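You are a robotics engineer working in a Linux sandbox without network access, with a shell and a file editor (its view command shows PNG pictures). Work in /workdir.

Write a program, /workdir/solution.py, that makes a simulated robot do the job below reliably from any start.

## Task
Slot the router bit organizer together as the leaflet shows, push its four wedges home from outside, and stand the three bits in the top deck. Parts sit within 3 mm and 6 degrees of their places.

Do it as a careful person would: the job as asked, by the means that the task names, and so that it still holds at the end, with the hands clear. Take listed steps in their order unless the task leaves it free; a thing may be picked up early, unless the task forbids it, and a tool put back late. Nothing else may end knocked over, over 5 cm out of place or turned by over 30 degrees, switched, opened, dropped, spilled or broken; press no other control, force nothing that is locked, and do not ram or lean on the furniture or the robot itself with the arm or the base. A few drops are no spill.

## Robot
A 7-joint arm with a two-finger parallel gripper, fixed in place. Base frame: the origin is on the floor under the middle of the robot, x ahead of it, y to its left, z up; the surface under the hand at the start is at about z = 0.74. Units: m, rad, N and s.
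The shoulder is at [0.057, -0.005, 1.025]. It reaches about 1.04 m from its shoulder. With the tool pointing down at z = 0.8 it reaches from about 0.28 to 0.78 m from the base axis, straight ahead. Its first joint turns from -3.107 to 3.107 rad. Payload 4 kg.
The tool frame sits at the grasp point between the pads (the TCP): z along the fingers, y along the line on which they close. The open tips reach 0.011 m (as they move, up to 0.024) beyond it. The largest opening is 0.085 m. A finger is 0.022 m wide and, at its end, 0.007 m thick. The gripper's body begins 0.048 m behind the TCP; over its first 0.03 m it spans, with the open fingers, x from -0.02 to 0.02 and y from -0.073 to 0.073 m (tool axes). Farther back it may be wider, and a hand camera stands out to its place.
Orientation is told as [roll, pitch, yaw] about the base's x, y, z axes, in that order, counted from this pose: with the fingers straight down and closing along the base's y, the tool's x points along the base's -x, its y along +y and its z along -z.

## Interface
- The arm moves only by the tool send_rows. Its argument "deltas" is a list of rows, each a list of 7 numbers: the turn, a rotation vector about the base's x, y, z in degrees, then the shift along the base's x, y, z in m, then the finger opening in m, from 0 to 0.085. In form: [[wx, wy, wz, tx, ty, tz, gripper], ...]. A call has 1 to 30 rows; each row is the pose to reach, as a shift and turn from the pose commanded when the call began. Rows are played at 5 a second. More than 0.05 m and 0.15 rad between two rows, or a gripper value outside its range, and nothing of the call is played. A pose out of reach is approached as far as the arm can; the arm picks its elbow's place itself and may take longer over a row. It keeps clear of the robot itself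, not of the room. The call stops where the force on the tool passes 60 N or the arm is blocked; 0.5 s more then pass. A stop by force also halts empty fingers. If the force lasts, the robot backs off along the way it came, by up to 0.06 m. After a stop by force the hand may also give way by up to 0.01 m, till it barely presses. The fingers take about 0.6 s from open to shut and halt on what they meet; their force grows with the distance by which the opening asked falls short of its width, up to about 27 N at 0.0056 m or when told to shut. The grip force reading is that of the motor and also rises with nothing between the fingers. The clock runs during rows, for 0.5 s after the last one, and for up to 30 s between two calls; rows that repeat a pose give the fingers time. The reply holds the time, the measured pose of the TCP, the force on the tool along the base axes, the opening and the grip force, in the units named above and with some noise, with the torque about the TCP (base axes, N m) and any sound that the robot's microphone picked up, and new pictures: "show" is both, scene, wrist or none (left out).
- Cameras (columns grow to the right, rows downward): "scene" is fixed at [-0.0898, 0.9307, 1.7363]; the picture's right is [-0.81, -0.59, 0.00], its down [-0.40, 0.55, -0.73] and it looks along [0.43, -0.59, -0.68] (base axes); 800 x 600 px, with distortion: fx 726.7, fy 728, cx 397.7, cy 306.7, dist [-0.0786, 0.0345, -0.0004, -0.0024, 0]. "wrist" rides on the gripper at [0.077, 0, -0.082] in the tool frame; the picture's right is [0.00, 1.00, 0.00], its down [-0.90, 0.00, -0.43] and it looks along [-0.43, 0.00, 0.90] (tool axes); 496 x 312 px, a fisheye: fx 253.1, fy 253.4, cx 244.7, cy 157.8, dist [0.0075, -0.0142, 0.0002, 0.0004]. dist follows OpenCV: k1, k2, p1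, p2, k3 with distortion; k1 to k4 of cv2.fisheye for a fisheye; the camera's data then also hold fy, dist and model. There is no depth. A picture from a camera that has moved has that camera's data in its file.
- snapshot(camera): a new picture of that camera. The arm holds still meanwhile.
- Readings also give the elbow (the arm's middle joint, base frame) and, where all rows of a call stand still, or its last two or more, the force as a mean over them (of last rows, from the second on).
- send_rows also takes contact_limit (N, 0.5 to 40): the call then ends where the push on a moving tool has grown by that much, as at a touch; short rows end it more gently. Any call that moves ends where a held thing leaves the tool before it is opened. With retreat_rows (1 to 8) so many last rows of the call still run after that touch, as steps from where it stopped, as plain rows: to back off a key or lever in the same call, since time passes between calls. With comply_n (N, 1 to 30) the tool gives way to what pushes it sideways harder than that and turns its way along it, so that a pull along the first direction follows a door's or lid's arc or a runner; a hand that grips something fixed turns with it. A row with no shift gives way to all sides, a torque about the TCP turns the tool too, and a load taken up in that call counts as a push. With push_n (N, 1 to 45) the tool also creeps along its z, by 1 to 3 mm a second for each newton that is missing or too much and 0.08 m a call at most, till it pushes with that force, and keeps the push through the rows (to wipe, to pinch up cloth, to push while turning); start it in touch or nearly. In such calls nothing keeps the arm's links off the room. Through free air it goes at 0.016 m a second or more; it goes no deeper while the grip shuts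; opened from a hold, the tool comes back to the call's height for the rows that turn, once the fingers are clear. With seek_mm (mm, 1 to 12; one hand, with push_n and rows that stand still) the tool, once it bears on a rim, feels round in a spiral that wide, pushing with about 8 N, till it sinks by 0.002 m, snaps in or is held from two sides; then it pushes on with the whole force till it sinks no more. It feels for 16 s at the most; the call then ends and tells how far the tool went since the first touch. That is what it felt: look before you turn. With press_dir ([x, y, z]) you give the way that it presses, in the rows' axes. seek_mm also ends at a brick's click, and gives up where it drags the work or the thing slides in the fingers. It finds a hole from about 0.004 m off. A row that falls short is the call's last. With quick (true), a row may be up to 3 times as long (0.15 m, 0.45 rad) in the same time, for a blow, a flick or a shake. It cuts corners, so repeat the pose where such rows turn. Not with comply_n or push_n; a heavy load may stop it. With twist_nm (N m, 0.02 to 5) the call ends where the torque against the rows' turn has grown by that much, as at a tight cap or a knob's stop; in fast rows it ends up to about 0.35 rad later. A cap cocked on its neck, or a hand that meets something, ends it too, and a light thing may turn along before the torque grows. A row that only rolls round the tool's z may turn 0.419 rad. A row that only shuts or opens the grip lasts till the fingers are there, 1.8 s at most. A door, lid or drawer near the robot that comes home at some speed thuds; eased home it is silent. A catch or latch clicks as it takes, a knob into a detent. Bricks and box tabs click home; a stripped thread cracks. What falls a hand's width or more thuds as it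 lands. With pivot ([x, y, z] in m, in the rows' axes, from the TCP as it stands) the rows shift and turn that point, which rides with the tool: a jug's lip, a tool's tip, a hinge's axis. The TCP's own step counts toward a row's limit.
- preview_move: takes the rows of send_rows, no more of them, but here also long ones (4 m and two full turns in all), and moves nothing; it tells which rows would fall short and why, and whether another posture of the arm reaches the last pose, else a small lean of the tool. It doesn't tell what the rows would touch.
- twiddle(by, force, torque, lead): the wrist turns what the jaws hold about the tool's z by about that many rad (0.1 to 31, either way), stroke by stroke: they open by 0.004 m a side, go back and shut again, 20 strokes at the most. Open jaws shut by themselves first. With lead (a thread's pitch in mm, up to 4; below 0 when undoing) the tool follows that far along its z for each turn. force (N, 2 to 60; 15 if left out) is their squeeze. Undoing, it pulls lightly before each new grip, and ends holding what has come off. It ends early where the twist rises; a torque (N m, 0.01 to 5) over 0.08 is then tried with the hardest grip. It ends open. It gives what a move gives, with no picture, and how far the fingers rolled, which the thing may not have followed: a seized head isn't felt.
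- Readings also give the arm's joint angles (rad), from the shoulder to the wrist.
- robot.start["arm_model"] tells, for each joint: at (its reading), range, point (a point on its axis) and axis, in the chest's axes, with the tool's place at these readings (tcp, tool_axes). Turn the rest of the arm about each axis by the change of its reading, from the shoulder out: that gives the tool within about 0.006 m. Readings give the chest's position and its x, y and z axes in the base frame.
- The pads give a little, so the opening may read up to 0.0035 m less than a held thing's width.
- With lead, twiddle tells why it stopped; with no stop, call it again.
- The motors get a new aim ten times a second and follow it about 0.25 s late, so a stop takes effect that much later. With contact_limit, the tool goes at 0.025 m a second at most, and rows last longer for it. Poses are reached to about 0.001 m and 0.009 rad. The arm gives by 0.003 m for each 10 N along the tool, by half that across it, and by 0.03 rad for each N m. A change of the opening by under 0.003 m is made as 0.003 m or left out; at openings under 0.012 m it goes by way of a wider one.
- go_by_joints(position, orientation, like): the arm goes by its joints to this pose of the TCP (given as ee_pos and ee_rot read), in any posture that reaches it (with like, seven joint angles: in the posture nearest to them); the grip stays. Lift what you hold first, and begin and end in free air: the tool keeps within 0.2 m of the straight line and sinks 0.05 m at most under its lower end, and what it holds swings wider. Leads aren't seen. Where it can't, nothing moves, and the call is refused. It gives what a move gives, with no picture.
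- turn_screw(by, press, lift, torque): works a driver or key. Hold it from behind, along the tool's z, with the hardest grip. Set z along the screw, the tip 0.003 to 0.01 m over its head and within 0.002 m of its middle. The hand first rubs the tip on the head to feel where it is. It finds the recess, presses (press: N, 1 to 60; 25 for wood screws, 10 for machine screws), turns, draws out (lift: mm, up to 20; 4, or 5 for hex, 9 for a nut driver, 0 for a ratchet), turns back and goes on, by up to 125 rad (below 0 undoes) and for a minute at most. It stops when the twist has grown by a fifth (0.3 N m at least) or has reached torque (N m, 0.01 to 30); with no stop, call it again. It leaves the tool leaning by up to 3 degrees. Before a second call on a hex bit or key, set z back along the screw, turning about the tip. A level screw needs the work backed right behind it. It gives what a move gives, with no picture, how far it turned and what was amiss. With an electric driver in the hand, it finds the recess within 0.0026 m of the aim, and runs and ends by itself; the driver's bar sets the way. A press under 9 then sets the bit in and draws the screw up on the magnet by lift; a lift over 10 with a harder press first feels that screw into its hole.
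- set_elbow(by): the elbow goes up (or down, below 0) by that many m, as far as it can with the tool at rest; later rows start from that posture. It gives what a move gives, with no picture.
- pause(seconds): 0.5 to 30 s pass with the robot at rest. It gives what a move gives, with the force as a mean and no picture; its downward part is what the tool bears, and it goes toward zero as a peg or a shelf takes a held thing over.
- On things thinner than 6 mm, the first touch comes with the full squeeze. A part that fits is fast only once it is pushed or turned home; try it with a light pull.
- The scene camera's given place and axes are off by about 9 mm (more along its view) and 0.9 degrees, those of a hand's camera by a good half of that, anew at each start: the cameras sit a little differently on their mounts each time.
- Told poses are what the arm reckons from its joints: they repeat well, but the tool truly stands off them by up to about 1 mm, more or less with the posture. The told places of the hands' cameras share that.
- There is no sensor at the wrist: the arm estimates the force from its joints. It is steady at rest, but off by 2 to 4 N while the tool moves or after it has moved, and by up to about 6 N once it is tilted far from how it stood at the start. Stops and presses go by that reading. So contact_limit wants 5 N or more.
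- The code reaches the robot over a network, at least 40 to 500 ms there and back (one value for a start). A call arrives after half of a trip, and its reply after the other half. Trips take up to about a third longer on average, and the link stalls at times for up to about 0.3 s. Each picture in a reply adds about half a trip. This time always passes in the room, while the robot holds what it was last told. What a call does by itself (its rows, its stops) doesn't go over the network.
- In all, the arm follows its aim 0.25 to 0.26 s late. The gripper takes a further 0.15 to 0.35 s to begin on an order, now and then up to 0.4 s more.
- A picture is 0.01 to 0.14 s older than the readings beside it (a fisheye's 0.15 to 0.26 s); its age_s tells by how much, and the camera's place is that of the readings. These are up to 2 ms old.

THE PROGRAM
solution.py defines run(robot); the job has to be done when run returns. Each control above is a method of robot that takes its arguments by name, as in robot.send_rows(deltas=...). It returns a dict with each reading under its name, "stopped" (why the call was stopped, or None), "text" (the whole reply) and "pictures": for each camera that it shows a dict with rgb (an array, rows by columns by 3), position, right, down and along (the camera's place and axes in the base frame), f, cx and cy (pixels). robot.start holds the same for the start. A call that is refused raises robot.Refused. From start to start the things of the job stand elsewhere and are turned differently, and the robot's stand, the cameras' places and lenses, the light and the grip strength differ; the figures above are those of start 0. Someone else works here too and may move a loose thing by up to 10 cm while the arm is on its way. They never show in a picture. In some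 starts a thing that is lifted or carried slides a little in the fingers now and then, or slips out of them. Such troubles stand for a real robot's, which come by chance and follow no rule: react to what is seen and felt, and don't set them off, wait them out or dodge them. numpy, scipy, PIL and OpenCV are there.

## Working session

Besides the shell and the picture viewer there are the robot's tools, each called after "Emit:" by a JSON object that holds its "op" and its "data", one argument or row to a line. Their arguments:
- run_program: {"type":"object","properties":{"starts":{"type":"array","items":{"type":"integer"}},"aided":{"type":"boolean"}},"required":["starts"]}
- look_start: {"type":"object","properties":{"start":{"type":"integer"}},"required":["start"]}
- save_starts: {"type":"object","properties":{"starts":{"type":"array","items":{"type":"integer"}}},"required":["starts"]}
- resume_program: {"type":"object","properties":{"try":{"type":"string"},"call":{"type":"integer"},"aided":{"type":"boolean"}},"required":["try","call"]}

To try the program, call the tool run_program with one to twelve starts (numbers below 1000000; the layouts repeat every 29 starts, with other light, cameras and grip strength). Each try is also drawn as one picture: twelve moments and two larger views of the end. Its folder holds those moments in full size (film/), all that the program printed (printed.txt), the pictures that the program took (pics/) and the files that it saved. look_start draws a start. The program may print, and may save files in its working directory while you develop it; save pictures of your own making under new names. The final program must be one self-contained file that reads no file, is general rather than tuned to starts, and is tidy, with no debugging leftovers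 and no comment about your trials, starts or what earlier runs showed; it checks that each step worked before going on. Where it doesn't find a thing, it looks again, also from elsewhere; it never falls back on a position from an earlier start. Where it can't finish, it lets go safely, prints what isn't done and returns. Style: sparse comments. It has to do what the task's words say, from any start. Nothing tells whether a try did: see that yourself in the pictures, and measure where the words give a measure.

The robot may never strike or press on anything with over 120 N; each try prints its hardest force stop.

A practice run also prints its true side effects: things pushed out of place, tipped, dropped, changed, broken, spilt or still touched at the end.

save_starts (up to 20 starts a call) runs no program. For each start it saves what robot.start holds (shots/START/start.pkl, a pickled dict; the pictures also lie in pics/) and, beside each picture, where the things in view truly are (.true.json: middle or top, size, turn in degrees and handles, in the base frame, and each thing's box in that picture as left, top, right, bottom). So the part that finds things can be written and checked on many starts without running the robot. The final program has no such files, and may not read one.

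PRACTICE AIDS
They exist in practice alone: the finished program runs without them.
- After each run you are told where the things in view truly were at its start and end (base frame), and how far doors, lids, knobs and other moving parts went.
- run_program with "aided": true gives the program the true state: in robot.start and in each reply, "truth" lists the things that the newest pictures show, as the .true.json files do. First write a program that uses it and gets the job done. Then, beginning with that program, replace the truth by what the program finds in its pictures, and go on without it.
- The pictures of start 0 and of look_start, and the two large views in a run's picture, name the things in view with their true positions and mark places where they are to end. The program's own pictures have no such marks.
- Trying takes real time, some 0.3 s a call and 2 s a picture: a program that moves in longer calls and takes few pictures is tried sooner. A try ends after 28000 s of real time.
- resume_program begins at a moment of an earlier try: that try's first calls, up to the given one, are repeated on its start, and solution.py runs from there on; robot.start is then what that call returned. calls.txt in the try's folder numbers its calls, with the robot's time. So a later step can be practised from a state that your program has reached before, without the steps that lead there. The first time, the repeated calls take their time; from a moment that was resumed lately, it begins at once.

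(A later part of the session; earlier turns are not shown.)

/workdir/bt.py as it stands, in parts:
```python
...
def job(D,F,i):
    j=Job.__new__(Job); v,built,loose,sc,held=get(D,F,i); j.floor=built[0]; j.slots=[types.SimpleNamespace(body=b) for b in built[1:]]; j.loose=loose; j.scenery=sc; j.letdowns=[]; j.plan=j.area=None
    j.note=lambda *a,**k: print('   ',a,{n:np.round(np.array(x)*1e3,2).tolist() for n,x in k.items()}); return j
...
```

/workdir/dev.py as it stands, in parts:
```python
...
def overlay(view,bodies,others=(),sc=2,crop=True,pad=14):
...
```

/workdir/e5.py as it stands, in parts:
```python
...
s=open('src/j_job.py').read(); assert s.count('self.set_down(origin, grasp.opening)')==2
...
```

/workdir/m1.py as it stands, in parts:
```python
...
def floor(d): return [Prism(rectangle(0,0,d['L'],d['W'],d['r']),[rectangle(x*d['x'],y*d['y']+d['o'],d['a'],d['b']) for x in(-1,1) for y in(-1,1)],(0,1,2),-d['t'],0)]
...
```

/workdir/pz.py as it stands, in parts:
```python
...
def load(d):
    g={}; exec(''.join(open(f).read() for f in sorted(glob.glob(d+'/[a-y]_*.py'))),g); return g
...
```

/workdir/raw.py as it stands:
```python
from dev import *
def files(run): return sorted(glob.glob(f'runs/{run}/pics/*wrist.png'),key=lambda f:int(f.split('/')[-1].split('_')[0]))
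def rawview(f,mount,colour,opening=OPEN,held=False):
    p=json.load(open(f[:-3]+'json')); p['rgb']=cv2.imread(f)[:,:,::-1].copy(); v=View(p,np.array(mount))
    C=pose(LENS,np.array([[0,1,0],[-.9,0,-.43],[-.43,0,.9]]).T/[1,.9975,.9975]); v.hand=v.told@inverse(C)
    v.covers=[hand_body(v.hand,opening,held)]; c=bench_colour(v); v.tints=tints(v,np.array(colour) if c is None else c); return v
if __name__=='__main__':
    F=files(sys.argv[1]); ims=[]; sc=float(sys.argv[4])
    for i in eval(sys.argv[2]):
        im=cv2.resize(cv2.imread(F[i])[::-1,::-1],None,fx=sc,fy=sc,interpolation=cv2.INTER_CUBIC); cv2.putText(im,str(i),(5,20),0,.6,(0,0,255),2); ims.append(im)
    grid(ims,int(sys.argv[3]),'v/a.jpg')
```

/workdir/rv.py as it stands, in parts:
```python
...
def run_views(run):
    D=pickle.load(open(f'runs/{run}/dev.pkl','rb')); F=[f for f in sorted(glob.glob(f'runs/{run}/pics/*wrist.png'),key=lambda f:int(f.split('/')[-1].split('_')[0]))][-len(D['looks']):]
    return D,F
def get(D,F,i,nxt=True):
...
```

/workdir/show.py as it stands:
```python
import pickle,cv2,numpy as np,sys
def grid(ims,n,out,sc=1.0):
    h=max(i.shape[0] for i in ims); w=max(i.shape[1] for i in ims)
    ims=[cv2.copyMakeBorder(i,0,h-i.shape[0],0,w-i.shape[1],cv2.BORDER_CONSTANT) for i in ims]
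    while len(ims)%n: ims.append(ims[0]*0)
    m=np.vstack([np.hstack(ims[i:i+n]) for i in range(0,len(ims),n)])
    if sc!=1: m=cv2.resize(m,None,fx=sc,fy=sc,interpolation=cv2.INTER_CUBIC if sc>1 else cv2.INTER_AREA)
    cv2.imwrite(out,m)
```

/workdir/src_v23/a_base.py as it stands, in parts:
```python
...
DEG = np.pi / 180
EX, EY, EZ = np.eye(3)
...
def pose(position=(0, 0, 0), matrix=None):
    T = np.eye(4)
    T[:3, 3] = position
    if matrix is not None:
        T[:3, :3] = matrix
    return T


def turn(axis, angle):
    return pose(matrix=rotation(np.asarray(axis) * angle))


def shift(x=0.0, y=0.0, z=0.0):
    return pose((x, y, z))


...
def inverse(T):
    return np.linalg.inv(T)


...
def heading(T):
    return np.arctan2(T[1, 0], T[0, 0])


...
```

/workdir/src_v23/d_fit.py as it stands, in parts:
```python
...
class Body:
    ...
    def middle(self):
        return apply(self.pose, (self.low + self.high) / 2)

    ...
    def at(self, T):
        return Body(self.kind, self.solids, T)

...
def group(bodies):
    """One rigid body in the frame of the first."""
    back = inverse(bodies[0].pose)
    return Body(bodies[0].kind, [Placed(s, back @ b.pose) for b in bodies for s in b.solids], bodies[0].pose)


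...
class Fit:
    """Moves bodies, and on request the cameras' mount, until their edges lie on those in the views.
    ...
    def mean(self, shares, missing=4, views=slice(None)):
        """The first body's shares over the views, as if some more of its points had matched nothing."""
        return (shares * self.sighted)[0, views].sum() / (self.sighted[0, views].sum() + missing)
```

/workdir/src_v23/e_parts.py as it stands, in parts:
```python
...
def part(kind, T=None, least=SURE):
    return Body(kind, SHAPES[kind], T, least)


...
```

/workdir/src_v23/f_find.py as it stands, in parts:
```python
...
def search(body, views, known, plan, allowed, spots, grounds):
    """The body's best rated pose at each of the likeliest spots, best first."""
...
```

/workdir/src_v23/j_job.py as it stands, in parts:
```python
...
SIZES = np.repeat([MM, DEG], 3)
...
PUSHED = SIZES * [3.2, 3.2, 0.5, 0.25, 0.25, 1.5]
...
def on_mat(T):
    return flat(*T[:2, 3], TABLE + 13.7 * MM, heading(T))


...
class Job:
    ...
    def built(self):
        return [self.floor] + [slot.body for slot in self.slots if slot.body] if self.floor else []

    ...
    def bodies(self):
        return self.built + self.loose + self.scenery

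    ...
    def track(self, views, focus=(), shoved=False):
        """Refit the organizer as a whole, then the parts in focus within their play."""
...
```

```bash
cd /workdir && python - <<'E'
import numpy as np
np.set_printoptions(suppress=True,precision=2,linewidth=150)
R=np.load('wh.npy'); z0=R[:,5]; true=R[:,2]
for name,h in (('h0',R[:,10]),('h1',R[:,11]),('h2',R[:,12]),('h3',R[:,13])):
    est=z0+h
    print(name,[ (z,est[z0.round()==z].mean().round(2),est[z0.round()==z].std().round(2)) for z in (750,751,752)])
e3=z0+R[:,13]
for b in (0,.3,.6,.9):
  for lo,hi in ((750,752),(749.5,752),(750,751.5)):
    new=np.clip(e3+b,lo,hi); t=true-(new-e3)
    print(b,lo,hi,'est err %.2f+-%.2f'%((new-z0).mean(),(new-z0).std()),'true %.2f+-%.2f'%(t.mean(),t.std()),np.percentile(t,[0,1,5,95,99,100]))
print(np.percentile(true,[0,1,5,95,99,100]))
E
```

```text
h0 [(750, np.float64(750.2), np.float64(0.9)), (751, np.float64(750.93), np.float64(0.56)), (752, np.float64(751.5), np.float64(0.55))]
h1 [(750, np.float64(750.04), np.float64(0.88)), (751, np.float64(750.8), np.float64(0.6)), (752, np.float64(751.35), np.float64(0.54))]
h2 [(750, np.float64(749.83), np.float64(0.74)), (751, np.float64(750.59), np.float64(0.59)), (752, np.float64(751.11), np.float64(0.49))]
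h3 [(750, np.float64(749.6), np.float64(0.87)), (751, np.float64(750.35), np.float64(0.82)), (752, np.float64(750.76), np.float64(0.63))]
0 750 752 est err -0.26+-0.76 true 0.84+-0.96 [-0.87 -0.66 -0.4   2.8   3.61  4.  ]
0 749.5 752 est err -0.46+-0.77 true 1.04+-0.95 [-0.37 -0.16  0.    3.    4.    4.  ]
0 750 751.5 est err -0.27+-0.75 true 0.85+-0.96 [-0.87 -0.66 -0.4   2.8   3.61  4.  ]
0.3 750 752 est err -0.10+-0.76 true 0.67+-0.95 [-0.87 -0.66 -0.4   2.7   3.61  3.7 ]
0.3 749.5 752 est err -0.24+-0.78 true 0.82+-0.95 [-0.37 -0.3  -0.3   2.7   3.7   3.7 ]
0.3 750 751.5 est err -0.13+-0.74 true 0.71+-0.94 [-0.87 -0.66 -0.4   2.7   3.61  3.7 ]
0.6 750 752 est err 0.09+-0.75 true 0.49+-0.94 [-0.87 -0.66 -0.6   2.4   3.4   3.4 ]
0.6 749.5 752 est err -0.01+-0.79 true 0.59+-0.97 [-0.6 -0.6 -0.6  2.4  3.4  3.4]
0.6 750 751.5 est err 0.03+-0.73 true 0.55+-0.94 [-0.87 -0.66 -0.6   2.4   3.4   3.4 ]
0.9 750 752 est err 0.29+-0.76 true 0.29+-0.95 [-0.9 -0.9 -0.9  2.1  3.1  3.1]
0.9 749.5 752 est err 0.23+-0.80 true 0.35+-0.98 [-0.9 -0.9 -0.9  2.1  3.1  3.1]
0.9 750 751.5 est err 0.20+-0.75 true 0.38+-0.95 [-0.9 -0.9 -0.9  2.1  3.1  3.1]
[0. 0. 0. 3. 4. 4.]
```

```bash
cd /workdir && cat bt.py dev.py | head -90
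```

```text
from rv import *
import types
def job(D,F,i):
    j=Job.__new__(Job); v,built,loose,sc,held=get(D,F,i); j.floor=built[0]; j.slots=[types.SimpleNamespace(body=b) for b in built[1:]]; j.loose=loose; j.scenery=sc; j.letdowns=[]; j.plan=j.area=None
    j.note=lambda *a,**k: print('   ',a,{n:np.round(np.array(x)*1e3,2).tolist() for n,x in k.items()}); return j
def views(D,F,idx):
    V=[get(D,F,i)[0] for i in idx]
    for v in V: v.mount=V[0].mount
    return V
if __name__=='__main__':
    D,F=run_views('039_start152')
    for idx in ([127,128],[129],[170,171,172]):
        j=job(D,F,idx[-1]); V=views(D,F,idx)
        for k,x in zip(BITS,(-42,0,42)):
            if k!='yellow bit' and len(idx)<3: continue
            j2=job(D,F,idx[-1]); j2.loose=[b for b in j2.loose if b.kind!=k]; j2.slots=[s for s in j2.slots if s.body.kind!=k]
            b=part(k,j.floor.pose@shift(x*MM,31*MM,54*MM)); t=time.time()
            print(idx,k,j2.confirm(b,V,toppled(b),recent=len(V)),b.middle,b.pose[2,:3],round(time.time()-t,1))
            b=part(k,j.floor.pose@shift(x*MM,31*MM,54*MM)); t=time.time()
            for s,f in search(b,V,j2.bodies,*j2.region(b.middle,.1),2,[TABLE+z*MM for z in (1,13,62,96)]): print('    search',round(s,2),f.middle,f.pose[2,:3],round(time.time()-t,1))
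    V=views(D,F,[116,117,118]); j=job(D,F,118); j.loose=[b for b in j.loose if b.kind!='yellow bit']; b=part('yellow bit')
    for g in ([1],[1,13,62,96]):
        for s,f in search(b,V,j.bodies,*j.region(np.r_[.327,.447,.75],.1),2,[TABLE+z*MM for z in g]): print('fallen',g,round(s,2),f.middle,f.pose[2,:3],f.cloud[:,2].min())
    im=[evidence(v,b.kind,j.bodies,on_top=True) for v in V]
    for p in patches(V,im,*j.region(np.r_[.327,.447,.75],.1),1):
        s,f=tumble(b,V,im,j.bodies,p); print('tumble',round(s,2),f.middle,f.pose[2,:3],f.cloud[:,2].min())
import glob,pickle,json,sys,time
import os
for f in sorted(glob.glob('/workdir/'+os.environ.get('SRC','src')+'/[a-y]_*.py')): exec(compile(open(f).read(),f,'exec'))
from show import grid
np.set_printoptions(precision=4,suppress=True,linewidth=160)
def overlay(view,bodies,others=(),sc=2,crop=True,pad=14):
    im=cv2.resize(view.rgb[:,:,::-1],None,fx=sc,fy=sc,interpolation=cv2.INTER_CUBIC); al=[]
    for b in bodies:
        P,uv,n=outline(b,view,[*bodies,*others]); al.append(uv)
        for u in uv: cv2.circle(im,tuple(np.round(((u+.5)*sc-.5)*16).astype(int)),10,(255,0,255),-1,cv2.LINE_AA,4)
    al=np.vstack(al) if al else []
    if crop and len(al):
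        a=np.maximum(al.min(0)-pad,0)*sc; b=(al.max(0)+pad)*sc; im=im[int(a[1]):int(b[1]),int(a[0]):int(b[0])]
    return im[::-1,::-1].copy() if view.fisheye else im
def six(v): return np.round(np.r_[np.array(v[:3])*1e3,np.array(v[3:6])/DEG],2)
from geo import gridded
def rect(v,T,xr,yr,res,step=.01):
    xs=np.arange(xr[0],xr[1],res); ys=np.arange(yr[1],yr[0],-res); P=apply(T,np.stack(np.broadcast_arrays(xs[None],ys[:,None],0.),-1)); uv=v.project(P).astype(np.float32)
    im=cv2.remap(v.rgb,uv,None,cv2.INTER_CUBIC)
    return gridded(im,xr,yr,res,step) if step else im[:,:,::-1].copy()
NAMES={'organizer floor':'floor','stepped cheek':'cheek','notched rail':'rail','drilled deck':'deck','locking wedge':'wedge','red router bit':'red bit','yellow router bit':'yellow bit','blue router bit':'blue bit'}
def from_truth(t):
    k=NAMES[t['name']]; b=part(k); T=flat(*t['centre'],t['yaw']*DEG); b.pose=T@pose(-(b.low+b.high)/2); return b
def load(run):
    L=pickle.load(open(run+'/log.pkl','rb')); return L
SURVEYS=[1,2,3,4,6,8,13,15,17,20,25,26]
def fit_dims(fn,d,T,views,others=(),S=np.r_[3*MM,3*MM,.3*MM,.1*DEG,.1*DEG,2*DEG],reaches=(5,3,2),n=4,sig=3.):
    b=Body('x',fn(d),T)
    for it in range(n):
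        b.solids=fn(d); f=Fit([b],[S],views,others,reaches=reaches)
        keys=list(d); P0=b.solids[0].points; tree=cKDTree(P0); D=[]
        for key in keys:
            e=dict(d); e[key]+=.001; P1=fn(e)[0].points
            if len(P1)!=len(P0): e[key]-=.002; D.append((P0-fn(e)[0].points)/.001)
            else: D.append((P1-P0)/.001)
        D=np.array(D); Js=[];rs=[]; nv=len(views)
        for mk in f.marks:
            i,j,pts,_,nr,noise,_,gl=mk; miss,q,seat=f._misses(mk); sl=pixel_slopes(f.views[j],q,nr); own=sl@seat[:3,:3]
            J=np.zeros((len(pts),len(keys)+6+7*nv)); J[:,:len(keys)]=np.einsum('knd,nd->nk',D[:,tree.query(pts)[1]],own)
            J[:,len(keys):len(keys)+6]=np.c_[own,np.cross(pts,own)]; o=len(keys)+6+7*j; J[:,o:o+7]=np.c_[-sl,-np.cross(q,sl),-gl]
            w=1/(1+(miss/(reaches[-1]*.4))**2)/noise; Js.append(J*w[:,None]); rs.append(miss*w)
        J=np.vstack(Js);r=np.concatenate(rs); H=J.T@J+np.diag(np.r_[[sig]*len(keys),S,np.tile(Fit.SHAKE,nv)]**-2.)
        g=J.T@r; g[len(keys)+6:]+=f.shaken.ravel()/np.tile(Fit.SHAKE,nv)**2
        dx=-np.linalg.solve(H,g); sd=np.sqrt(np.diag(np.linalg.inv(H)))
        for key,x in zip(keys,dx): d[key]+=x
    print(f.support,b.pose[:3,3],heading(b.pose)/DEG,' '.join('%s=%.2f(%.2f)'%(key,d[key],s) for key,s in zip(keys,sd))); return b
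def mkview(l,mount):
    v=View(l[1],mount); v.hand=l[2]
    v.covers=[Body('hand',[block(*(b.T/MM+[-2,2])) for b in gripper(l[3])[:9]],l[2])]
    g=bench_colour(v); v.tints=tints(v,g if g is not None else np.array([130,155,130])); return v
```

```bash
cd /workdir && cat > w176.py <<'E'
from bt import *
import raw
D,F=run_views('045_start176'); l=D['looks'][60]; G=raw.files('044_start176')
j=job(D,F,59); j.loose=[b for b in j.loose]; j.held=part('wedge'); S=np.array(l['held'][1])
ims=[]
for i,shoved in ((59,0),(60,0),(61,1),(62,0),(65,0),(66,0),(67,1),(68,0)):
    v=raw.rawview(G[i],l['mount'],l['colour'],.0116,True); j.held.pose=v.hand@S
    V=[v]
    if i==62:
        V=[raw.rawview(G[k],l['mount'],l['colour'],.0116,True) for k in (62,63,64)]
        for u in V: u.mount=v.mount
    r=j.track(V,(),shoved); print(i,r,j.floor.pose[:3,3]*1e3,heading(j.floor.pose)/DEG,j.floor.pose[2,:2]/DEG, 'wedge',j.held.pose[:3,3]*1e3)
    if i in (61,66,67): ims.append(overlay(v,j.built+[j.held],sc=2,crop=False))
grid(ims,2,'v/a.jpg')
E
python w176.py
```

```text
    ('trk',) {'s': [0.76, 0.76, 2.0]}
59 True [459.7221 159.7038 753.8749] -93.6692795258804 [ 0.1841 -0.1633] wedge [438.1636 275.629  821.0745]
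    ('trk',) {'s': [0.73, 0.73, 2.0]}
60 True [460.0577 159.6748 753.9641] -93.53287142460871 [0.1533 0.0601] wedge [437.9628 267.5867 801.8823]
    ('trk',) {'s': [0.24, 0.24, 45.0]}
61 False [460.0577 159.6748 753.9641] -93.53287142460871 [0.1533 0.0601] wedge [436.7245 251.3306 802.3639]
    ('trk',) {'s': [0.41, 0.41, 2.0]}
62 True [459.8832 160.0406 753.8259] -92.69169207316321 [-0.1907 -0.3517] wedge [456.1407 166.2874 924.7318]
    ('trk',) {'s': [0.3, 0.63, 27.0]}
65 True [460.1881 150.8823 753.8469] -92.15770588316887 [-0.1209 -0.0882] wedge [437.0941 274.6484 822.7358]
    ('trk',) {'s': [0.69, 0.69, 2.0]}
66 True [460.1798 150.995  753.575 ] -92.25576407678928 [-0.0879  0.0179] wedge [436.0729 257.5113 801.8897]
    ('trk',) {'s': [0.24, 0.24, 45.0]}
67 False [460.1798 150.995  753.575 ] -92.25576407678928 [-0.0879  0.0179] wedge [435.5309 241.2114 802.4076]
    ('trk',) {'s': [0.38, 0.66, 27.0]}
68 True [460.7877 141.4118 754.0197] -91.06238519644542 [0.1395 0.0328] wedge [417.9077 242.2774 856.1106]
```

View /workdir/v/a.jpg

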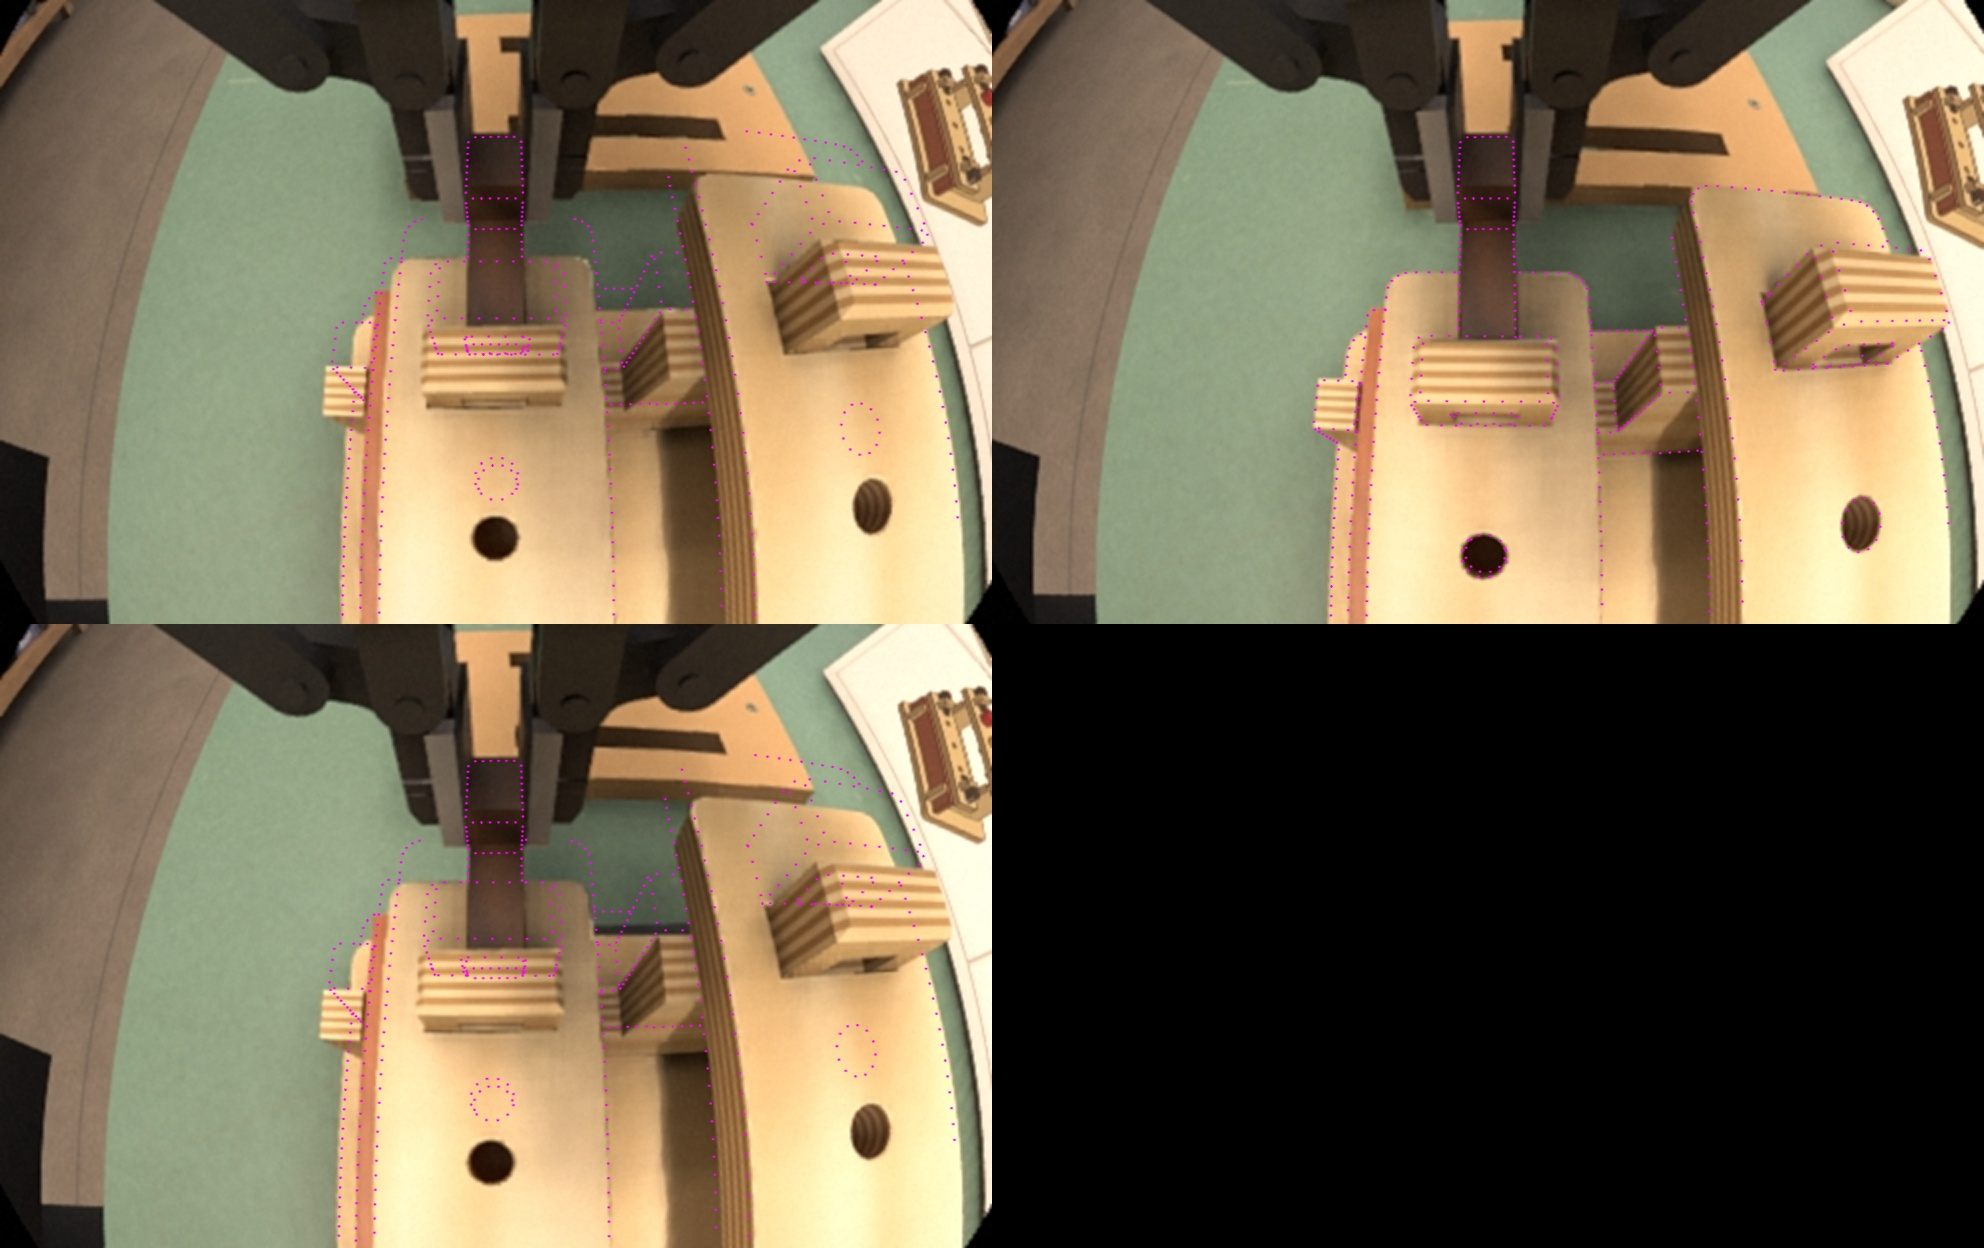

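```bash
cd /workdir && grep -l SAG runs/*/log.txt | wc -l; for f in $(grep -l SAG runs/*/log.txt | tail -8); do echo "== $f"; grep -B2 -A9 -m1 SAG $f | grep -vE "trk|track" | cut -c1-150; done; python - <<'E'
import glob,re,collections
n=collections.Counter()
for f in sorted(glob.glob('runs/0[1-4]*/log.txt')):
    if int(f.split('/')[1][:3])<15: continue
    cur=None
    for l in open(f):
        if ' take ' in l or 'FILL' in l:
            if cur and cur[1]: n[len(cur[1])]+=1
            if cur and len(cur[1])>1: print(f,cur)
            cur=[l[:14],[]] if ' take wedge' in l else None
        m=re.search(r'push short (\S+)',l)
        if m and cur: cur[1].append(m[1])
print(n)
E
```

```text
24
== runs/034_start130/log.txt
350 c180 p67    miss astray 21.52 short 38.79 F 0
352 c181 p67    SAG sag 4.29 F [3.  0.1 4.4]
352 c182 p68    miss astray 0.3 short 31.39 F 0
355 c183 p68    push short 12.31 off [12.31 -0.39  0.31] rot [-0.08 -0.1   0.01] F [ 0.9 -0.6 -1.6]
355 c184 p69    miss astray 0.3 short 12.5 F 0
359 c186 p69 FILL 13 ['lower wedge of the right cheek']
== runs/034_start136/log.txt
414 c218 p75    miss astray 20.39 short 38.05 F 0
416 c219 p75    SAG sag 4.25 F [-0.8 -1.3  5.8]
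416 c220 p76    miss astray 0.42 short 33.0 F 0
417 c222 p77    miss astray 0.74 short 28.47 F 0
420 c223 p77    push short 12.13 off [-12.13   0.02   0.13] rot [ 0.21 -0.02  0.15] F [-0.6 -2.8  0.2]
== runs/036_start140/log.txt
412 c209 p74    miss astray 20.45 short 37.93 F 0
414 c210 p74    SAG sag 3.88 F [ 2.3 -0.9  5.6]
414 c211 p75    miss astray 0.42 short 31.2 F 0
417 c212 p75    push short 12.02 off [-12.02  -0.11   1.06] rot [-0.12  0.17 -0.09] F [ 1.4 -1.3 -0.3]
417 c213 p76    miss astray 0.86 short 12.72 F 0
421 c215 p76 FILL 14 ['lower wedge of the left cheek']
437 c219 p76   jump [ 1.36  0.63 -0.06  1.05  0.03  1.46  2.37]
== runs/039_start147/log.txt
598 c313 p100    miss astray 20.24 short 38.1 F 0
601 c314 p100   STOP stopped in row 7: the force on the tool changed by as much as was asked; the commanded pos F [-2.4  1.2  2.2]
601 c314 p100    SAG sag 7.09 F [-2.4  1.2  2.2]
601 c315 p101    miss astray 0.49 short 32.18 F 0
603 c316 p101    push short 12.24 off [-12.24   0.22   0.81] rot [0.09 0.05 0.29] F [-2.6  1.5 -0.2]
603 c317 p102    miss astray 0.58 short 14.2 F 0
608 c319 p102 FILL 20 ['top wedge of the left cheek', 'top wedge of the right cheek']
622 c323 p102   jump [ 0.48  0.48 -0.05  1.32  0.03  1.34  2.55]
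== runs/039_start148/log.txt
311 c161 p59    miss astray 19.7 short 38.46 F 0
314 c162 p59    SAG sag 2.17 F [3.2 1.3 2.7]
314 c163 p60    miss astray 0.81 short 31.3 F 0
316 c164 p60    push short 11.68 off [-11.68   0.63   0.11] rot [-0.11  0.13 -0.2 ] F [2.3 0.5 0.3]
316 c165 p61    miss astray 1.11 short 11.64 F 0
320 c167 p61 FILL 11 ['lower wedge of the left cheek', 'lower wedge of the right cheek']
== runs/039_start153/log.txt
502 c248 p84    miss astray 20.61 short 37.54 F 0
504 c249 p84    SAG sag 2.15 F [1.  1.5 2.7]
504 c250 p85    miss astray 0.58 short 30.02 F 0
507 c251 p85    push short 12.03 off [12.03  0.46  1.28] rot [ 0.37 -0.12  0.21] F [0.8 1.2 2.1]
507 c252 p86    miss astray 0.5 short 13.98 F 0
511 c254 p86 FILL 17 ['top wedge of the right cheek']
520 c257 p86   jump [ 1.1   0.62  0.03  1.07 -0.01  1.44  1.31]
== runs/042_start154/log.txt
511 c267 p87    miss astray 20.11 short 39.08 F 0
513 c268 p87    SAG sag 2.62 F [0.  1.2 2.3]
513 c269 p88    miss astray 0.44 short 31.26 F 0
516 c270 p88    push short 12.04 off [-12.04  -0.53   0.64] rot [-0.07  0.1   0.09] F [-0.7 -0.4 -0.6]
516 c271 p89    miss astray 0.82 short 12.37 F 0
520 c273 p89 FILL 16 ['lower wedge of the left cheek']
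536 c277 p89   jump [ 0.66  0.52 -0.02  1.24  0.01  1.38  2.55]
== runs/042_start156/log.txt
396 c184 p66    miss astray 20.35 short 38.75 F 0
399 c185 p66    SAG sag 2.38 F [-0.7  0.3  4.9]
399 c186 p67    miss astray 0.57 short 30.94 F 0
402 c187 p67    push short 12.17 off [-12.17   0.52   0.41] rot [-0.27 -0.1  -0.  ] F [0.2 0.  0.1]
402 c188 p68    miss astray 0.49 short 12.12 F 0
406 c190 p68 FILL 12 ['lower wedge of the left cheek', 'lower wedge of the right cheek']
416 c193 p68   jump [ 0.36  0.26 -0.    1.64  0.    1.24  0.03]
Counter({1: 484})
```

```bash
cd /workdir && python - <<'E'
import glob,re,collections
out=[]
for f in sorted(glob.glob('runs/0[2-4]*/log.txt')):
    if int(f.split('/')[1][:3])<24: continue
    kind=None;after=False;L=open(f).read().split('\n')
    for i,l in enumerate(L):
        m=re.search(r' take (\w+)',l)
        if m: kind=m[1]
        if 'push short' in l: after=True
        m=re.search(r' p(\d+) .*trk s \[(.*?)\]',l)
        if m and after:
            after=False; s=[float(x) for x in m[2].split()]
            out.append((s[1],s[0],kind,f.split('/')[1],m[1],L[i+1].split('track')[-1][:48]))
out.sort()
for o in out[:28]: print(o)
print(len(out))
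E
```

```text
(0.28, 0.28, 'rail', '034_start139', '36', ' True [-0.34 -0.03  0.21  0.09  0.4  -0.08] [-0.')
(0.3, 0.28, 'wedge', '034_start138', '61', ' True [-0.54 -0.3   0.18 -0.08 -0.24  0.08] [-0.')
(0.3, 0.3, 'wedge', '034_start139', '113', ' True [ 0.17  0.16  0.04  0.01 -0.16  0.06] [ 0.')
(0.31, 0.31, 'wedge', '024_start92', '143', ' True [-1.86  0.26  0.34 -0.01  0.22 -0.23] [-0.')
(0.31, 0.31, 'wedge', '034_start130', '90', ' True [-0.1  -0.08  0.37 -0.05 -0.13  0.03] [-0.')
(0.31, 0.31, 'wedge', '039_start143', '61', ' True [-0.3  -0.54  0.37 -0.24 -0.01 -0.06] [-0.')
(0.32, 0.31, 'wedge', '042_start164', '61', ' True [ 1.55 -0.   -0.16  0.15 -0.1  -0.11] [ 0.')
(0.32, 0.32, 'wedge', '024_start93', '151', ' True [-0.34 -0.29  0.56 -0.07  0.02  0.02] [-0.')
(0.32, 0.32, 'wedge', '034_start133', '61', ' True [ 0.35 -0.4   0.74 -0.15  0.12  0.13] [ 0.')
(0.34, 0.27, 'wedge', '033_start126', '106', ' True [-1.3  -0.34  0.26 -0.14  0.2  -0.15] [-0.')
(0.34, 0.34, 'wedge', '042_start165', '69', ' True [-0.15 -0.48  0.52 -0.39  0.15  0.16] [-0.')
(0.34, 0.34, 'wedge', '045_start176', '85', ' True [-1.01  0.19  0.18  0.    0.08 -0.02] [-0.')
(0.35, 0.13, 'deck', '024_start91', '75', ' True [ 0.2   0.18 -0.08 -0.31  0.41  0.04] [-0.')
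(0.35, 0.31, 'wedge', '043_start172', '107', ' True [-1.84 -0.08  0.22 -0.01  0.24 -0.17] [ 0.')
(0.35, 0.32, 'wedge', '034_start139', '121', ' True [-1.68  0.22  0.29 -0.78 -0.03 -0.16] [-0.')
(0.35, 0.32, 'wedge', '042_start156', '84', ' True [-1.25  1.7  -0.02 -0.07 -0.15 -1.01] [ 0.')
(0.35, 0.35, 'wedge', '043_start172', '68', ' True [-0.88  0.01  0.9   0.18 -0.27 -0.25] [-0.')
(0.36, 0.25, 'wedge', '027_start107', '129', ' True [-1.48 -0.39  0.04 -0.38  0.16  0.  ] [ 0.')
(0.36, 0.31, 'wedge', '039_start151', '77', ' True [-1.65  0.24  0.91 -0.02  0.26 -0.59] [ 0.')
(0.36, 0.35, 'wedge', '027_start104', '168', ' True [ 1.69  0.04  0.42  0.05 -0.15  0.08] [-0.')
(0.36, 0.36, 'wedge', '042_start160', '61', ' True [-0.29 -0.29  0.12 -0.03 -0.03  0.05] [-0.')
(0.37, 0.29, 'deck', '024_start88', '144', ' True [-0.89  2.57  0.22  0.06  0.06  1.75] [ 0.')
(0.37, 0.34, 'wedge', '024_start93', '159', ' True [ 1.44  0.    0.09 -0.14  0.02  0.1 ] [ 0.')
(0.37, 0.35, 'deck', '024_start88', '202', ' True [-12.58   0.9   -0.53  -0.23  -0.39  -0.37')
(0.37, 0.37, 'deck', '024_start88', '138', ' True [ 0.2   0.08  0.18  0.1  -0.14  0.06] [ 0.')
(0.37, 0.37, 'wedge', '043_start168', '69', ' True [-0.16 -0.07  0.46 -0.29  0.16 -0.07] [ 0.')
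(0.38, 0.38, 'wedge', '024_start89', '91', ' True [-0.25 -0.42  0.88 -0.03 -0.08  0.08] [ 0.')
(0.38, 0.38, 'wedge', '024_start96', '133', ' True [-0.01 -0.28  0.19 -0.35 -0.16  0.05] [-0.')
803
```

```bash
cd /workdir && cat > wl.py <<'E'
from bt import *
import raw
def leaned(j,angle):
    F=j.floor.pose; out=[j.floor]
    for b in j.built[1:]:
        L=inverse(F)@b.pose
        out.append(b.at(F@(L@turn(EY,angle) if b.kind=='cheek' else shift(angle*(b.middle[2]-F[2,3]))@L)))
    return group(out)
def scan(j,v,tag):
    others=j.loose+j.scenery+[j.held]; res=[]; t=time.time()
    for a in (-4,-2,0,2,4):
        w=leaned(j,a*DEG); r=[]
        for x in np.linspace(-.012,.012,5):
            s=w.pose@shift(x); f=Fit([w.at(s)],[PUSHED],[v],others,reaches=(8,5,3,1.5),anchors=[on_mat(s)])
            r.append((round(f.mean(f.weakest,20),2),round((inverse(w.pose)@f.bodies[0].pose)[0,3]*1e3,1)))
        res.append((a,*map(float,max(r))))
    # nearest deck alone
    decks=[b for b in j.built if b.kind=='deck']; dr=[]
    for d in sorted(decks,key=lambda d:abs(d.middle[2]+.016-j.held.middle[2]))[:1]:
        for x in np.linspace(-.018,.018,7):
            s=d.pose@shift(x); f=Fit([d.at(s)],[SIZES*[3,2,1,.5,1,1.5]],[v],others+[b for b in j.built if b is not d],reaches=(8,5,3,1.5))
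            dr.append((float(round(f.mean(f.weakest,10),2)),float(round((inverse(d.pose)@f.bodies[0].pose)[0,3]*1e3,1))))
    print(tag,res,'deck',sorted(set(dr))[::-1][:3],round(time.time()-t,1))
D,F=run_views('045_start176'); l=D['looks'][60]; G=raw.files('044_start176')
j=job(D,F,59); j.note=lambda *a,**k:0; j.held=part('wedge'); S=np.array(l['held'][1])
for i,shoved in ((59,0),(60,0),(61,1),(65,0),(66,0),(67,1)):
    v=raw.rawview(G[i],l['mount'],l['colour'],.0116,True); j.held.pose=v.hand@S
    if shoved: scan(j,v,i)
    else: j.track([v],(),shoved)
for run,p in (('034_start138',61),('034_start139',113),('024_start92',143),('034_start130',90),('039_start143',61),('042_start164',61),('034_start133',61),('033_start126',106),('042_start165',69),('045_start176',85),('043_start172',107),('042_start156',84)):
    D,F=run_views(run); j=job(D,F,p-2); v,_,_,_,held=get(D,F,p-1,False); j.held=held[0]; scan(j,v,run)
E
python wl.py
```

```text
61 [(-4, 0.29, 12.3), (-2, 0.42, 12.7), (0, 0.5, 11.4), (2, 0.51, 10.2), (4, 0.32, 12.0)] deck [(0.68, 12.0), (0.4, 18.8), (0.39, -11.0)] 0.8
67 [(-4, 0.35, 6.5), (-2, 0.35, 12.3), (0, 0.45, 12.3), (2, 0.56, 11.0), (4, 0.37, 0.4)] deck [(0.67, 12.6), (0.36, -17.5), (0.33, 6.6)] 0.8
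034_start138 [(-4, 0.59, 0.8), (-2, 0.67, -0.7), (0, 0.38, -0.5), (2, 0.37, -0.4), (4, 0.38, -0.4)] deck [(0.67, -2.4), (0.65, -2.5), (0.21, -15.4)] 0.8
034_start139 [(-4, 0.36, 5.6), (-2, 0.38, 0.5), (0, 0.39, -6.2), (2, 0.59, 0.9), (4, 0.54, -0.5)] deck [(0.79, 2.6), (0.74, 2.6), (0.3, 15.7)] 0.9
024_start92 [(-4, 0.7, 0.5), (-2, 0.71, -1.2), (0, 0.46, -3.4), (2, 0.37, -5.4), (4, 0.47, -5.8)] deck [(0.79, -4.7), (0.19, -17.7), (0.17, 4.2)] 0.9
034_start130 [(-4, 0.69, 0.1), (-2, 0.54, -1.4), (0, 0.44, -4.0), (2, 0.58, -4.5), (4, 0.58, -6.0)] deck [(0.53, -5.0), (0.27, -12.9), (0.18, -17.9)] 0.9
039_start143 [(-4, 0.63, -0.3), (-2, 0.5, -2.1), (0, 0.39, -5.1), (2, 0.45, -0.5), (4, 0.43, -6.8)] deck [(0.69, -3.6), (0.4, -16.7), (0.25, -0.7)] 0.9
042_start164 [(-4, 0.33, -0.1), (-2, 0.43, 4.8), (0, 0.4, 1.6), (2, 0.65, -0.3), (4, 0.31, -0.3)] deck [(0.71, 1.4), (0.3, 4.0), (0.19, 16.9)] 0.8
034_start133 [(-4, 0.4, 5.4), (-2, 0.43, 0.4), (0, 0.43, -6.1), (2, 0.59, 0.8), (4, 0.51, -0.8)] deck [(0.73, 2.3), (0.34, 15.7), (0.28, 4.6)] 0.8
033_start126 [(-4, 0.64, 0.7), (-2, 0.56, -1.1), (0, 0.48, -3.5), (2, 0.36, -5.7), (4, 0.41, -5.6)] deck [(0.79, -4.5), (0.24, 4.4), (0.22, -17.4)] 0.9
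042_start165 [(-4, 0.74, 0.2), (-2, 0.56, -1.3), (0, 0.46, -4.6), (2, 0.47, 0.1), (4, 0.47, -6.0)] deck [(0.73, -2.5), (0.73, -2.6), (0.28, -15.4)] 0.8
045_start176 [(-4, 0.71, 1.0), (-2, 0.61, -0.8), (0, 0.46, -3.9), (2, 0.36, -1.8), (4, 0.52, -5.1)] deck [(0.79, -4.1), (0.36, -0.2), (0.2, -17.0)] 0.9
043_start172 [(-4, 0.67, 0.6), (-2, 0.58, -1.1), (0, 0.43, -1.8), (2, 0.4, 0.1), (4, 0.48, -5.8)] deck [(0.53, -4.9), (0.27, -13.7), (0.27, -17.9)] 0.9
042_start156 [(-4, 0.61, 0.5), (-2, 0.47, -0.7), (0, 0.43, -1.3), (2, 0.47, -0.5), (4, 0.43, -0.8)] deck [(0.29, 22.4), (0.1, -19.7), (0.01, 12.3)] 0.8
```

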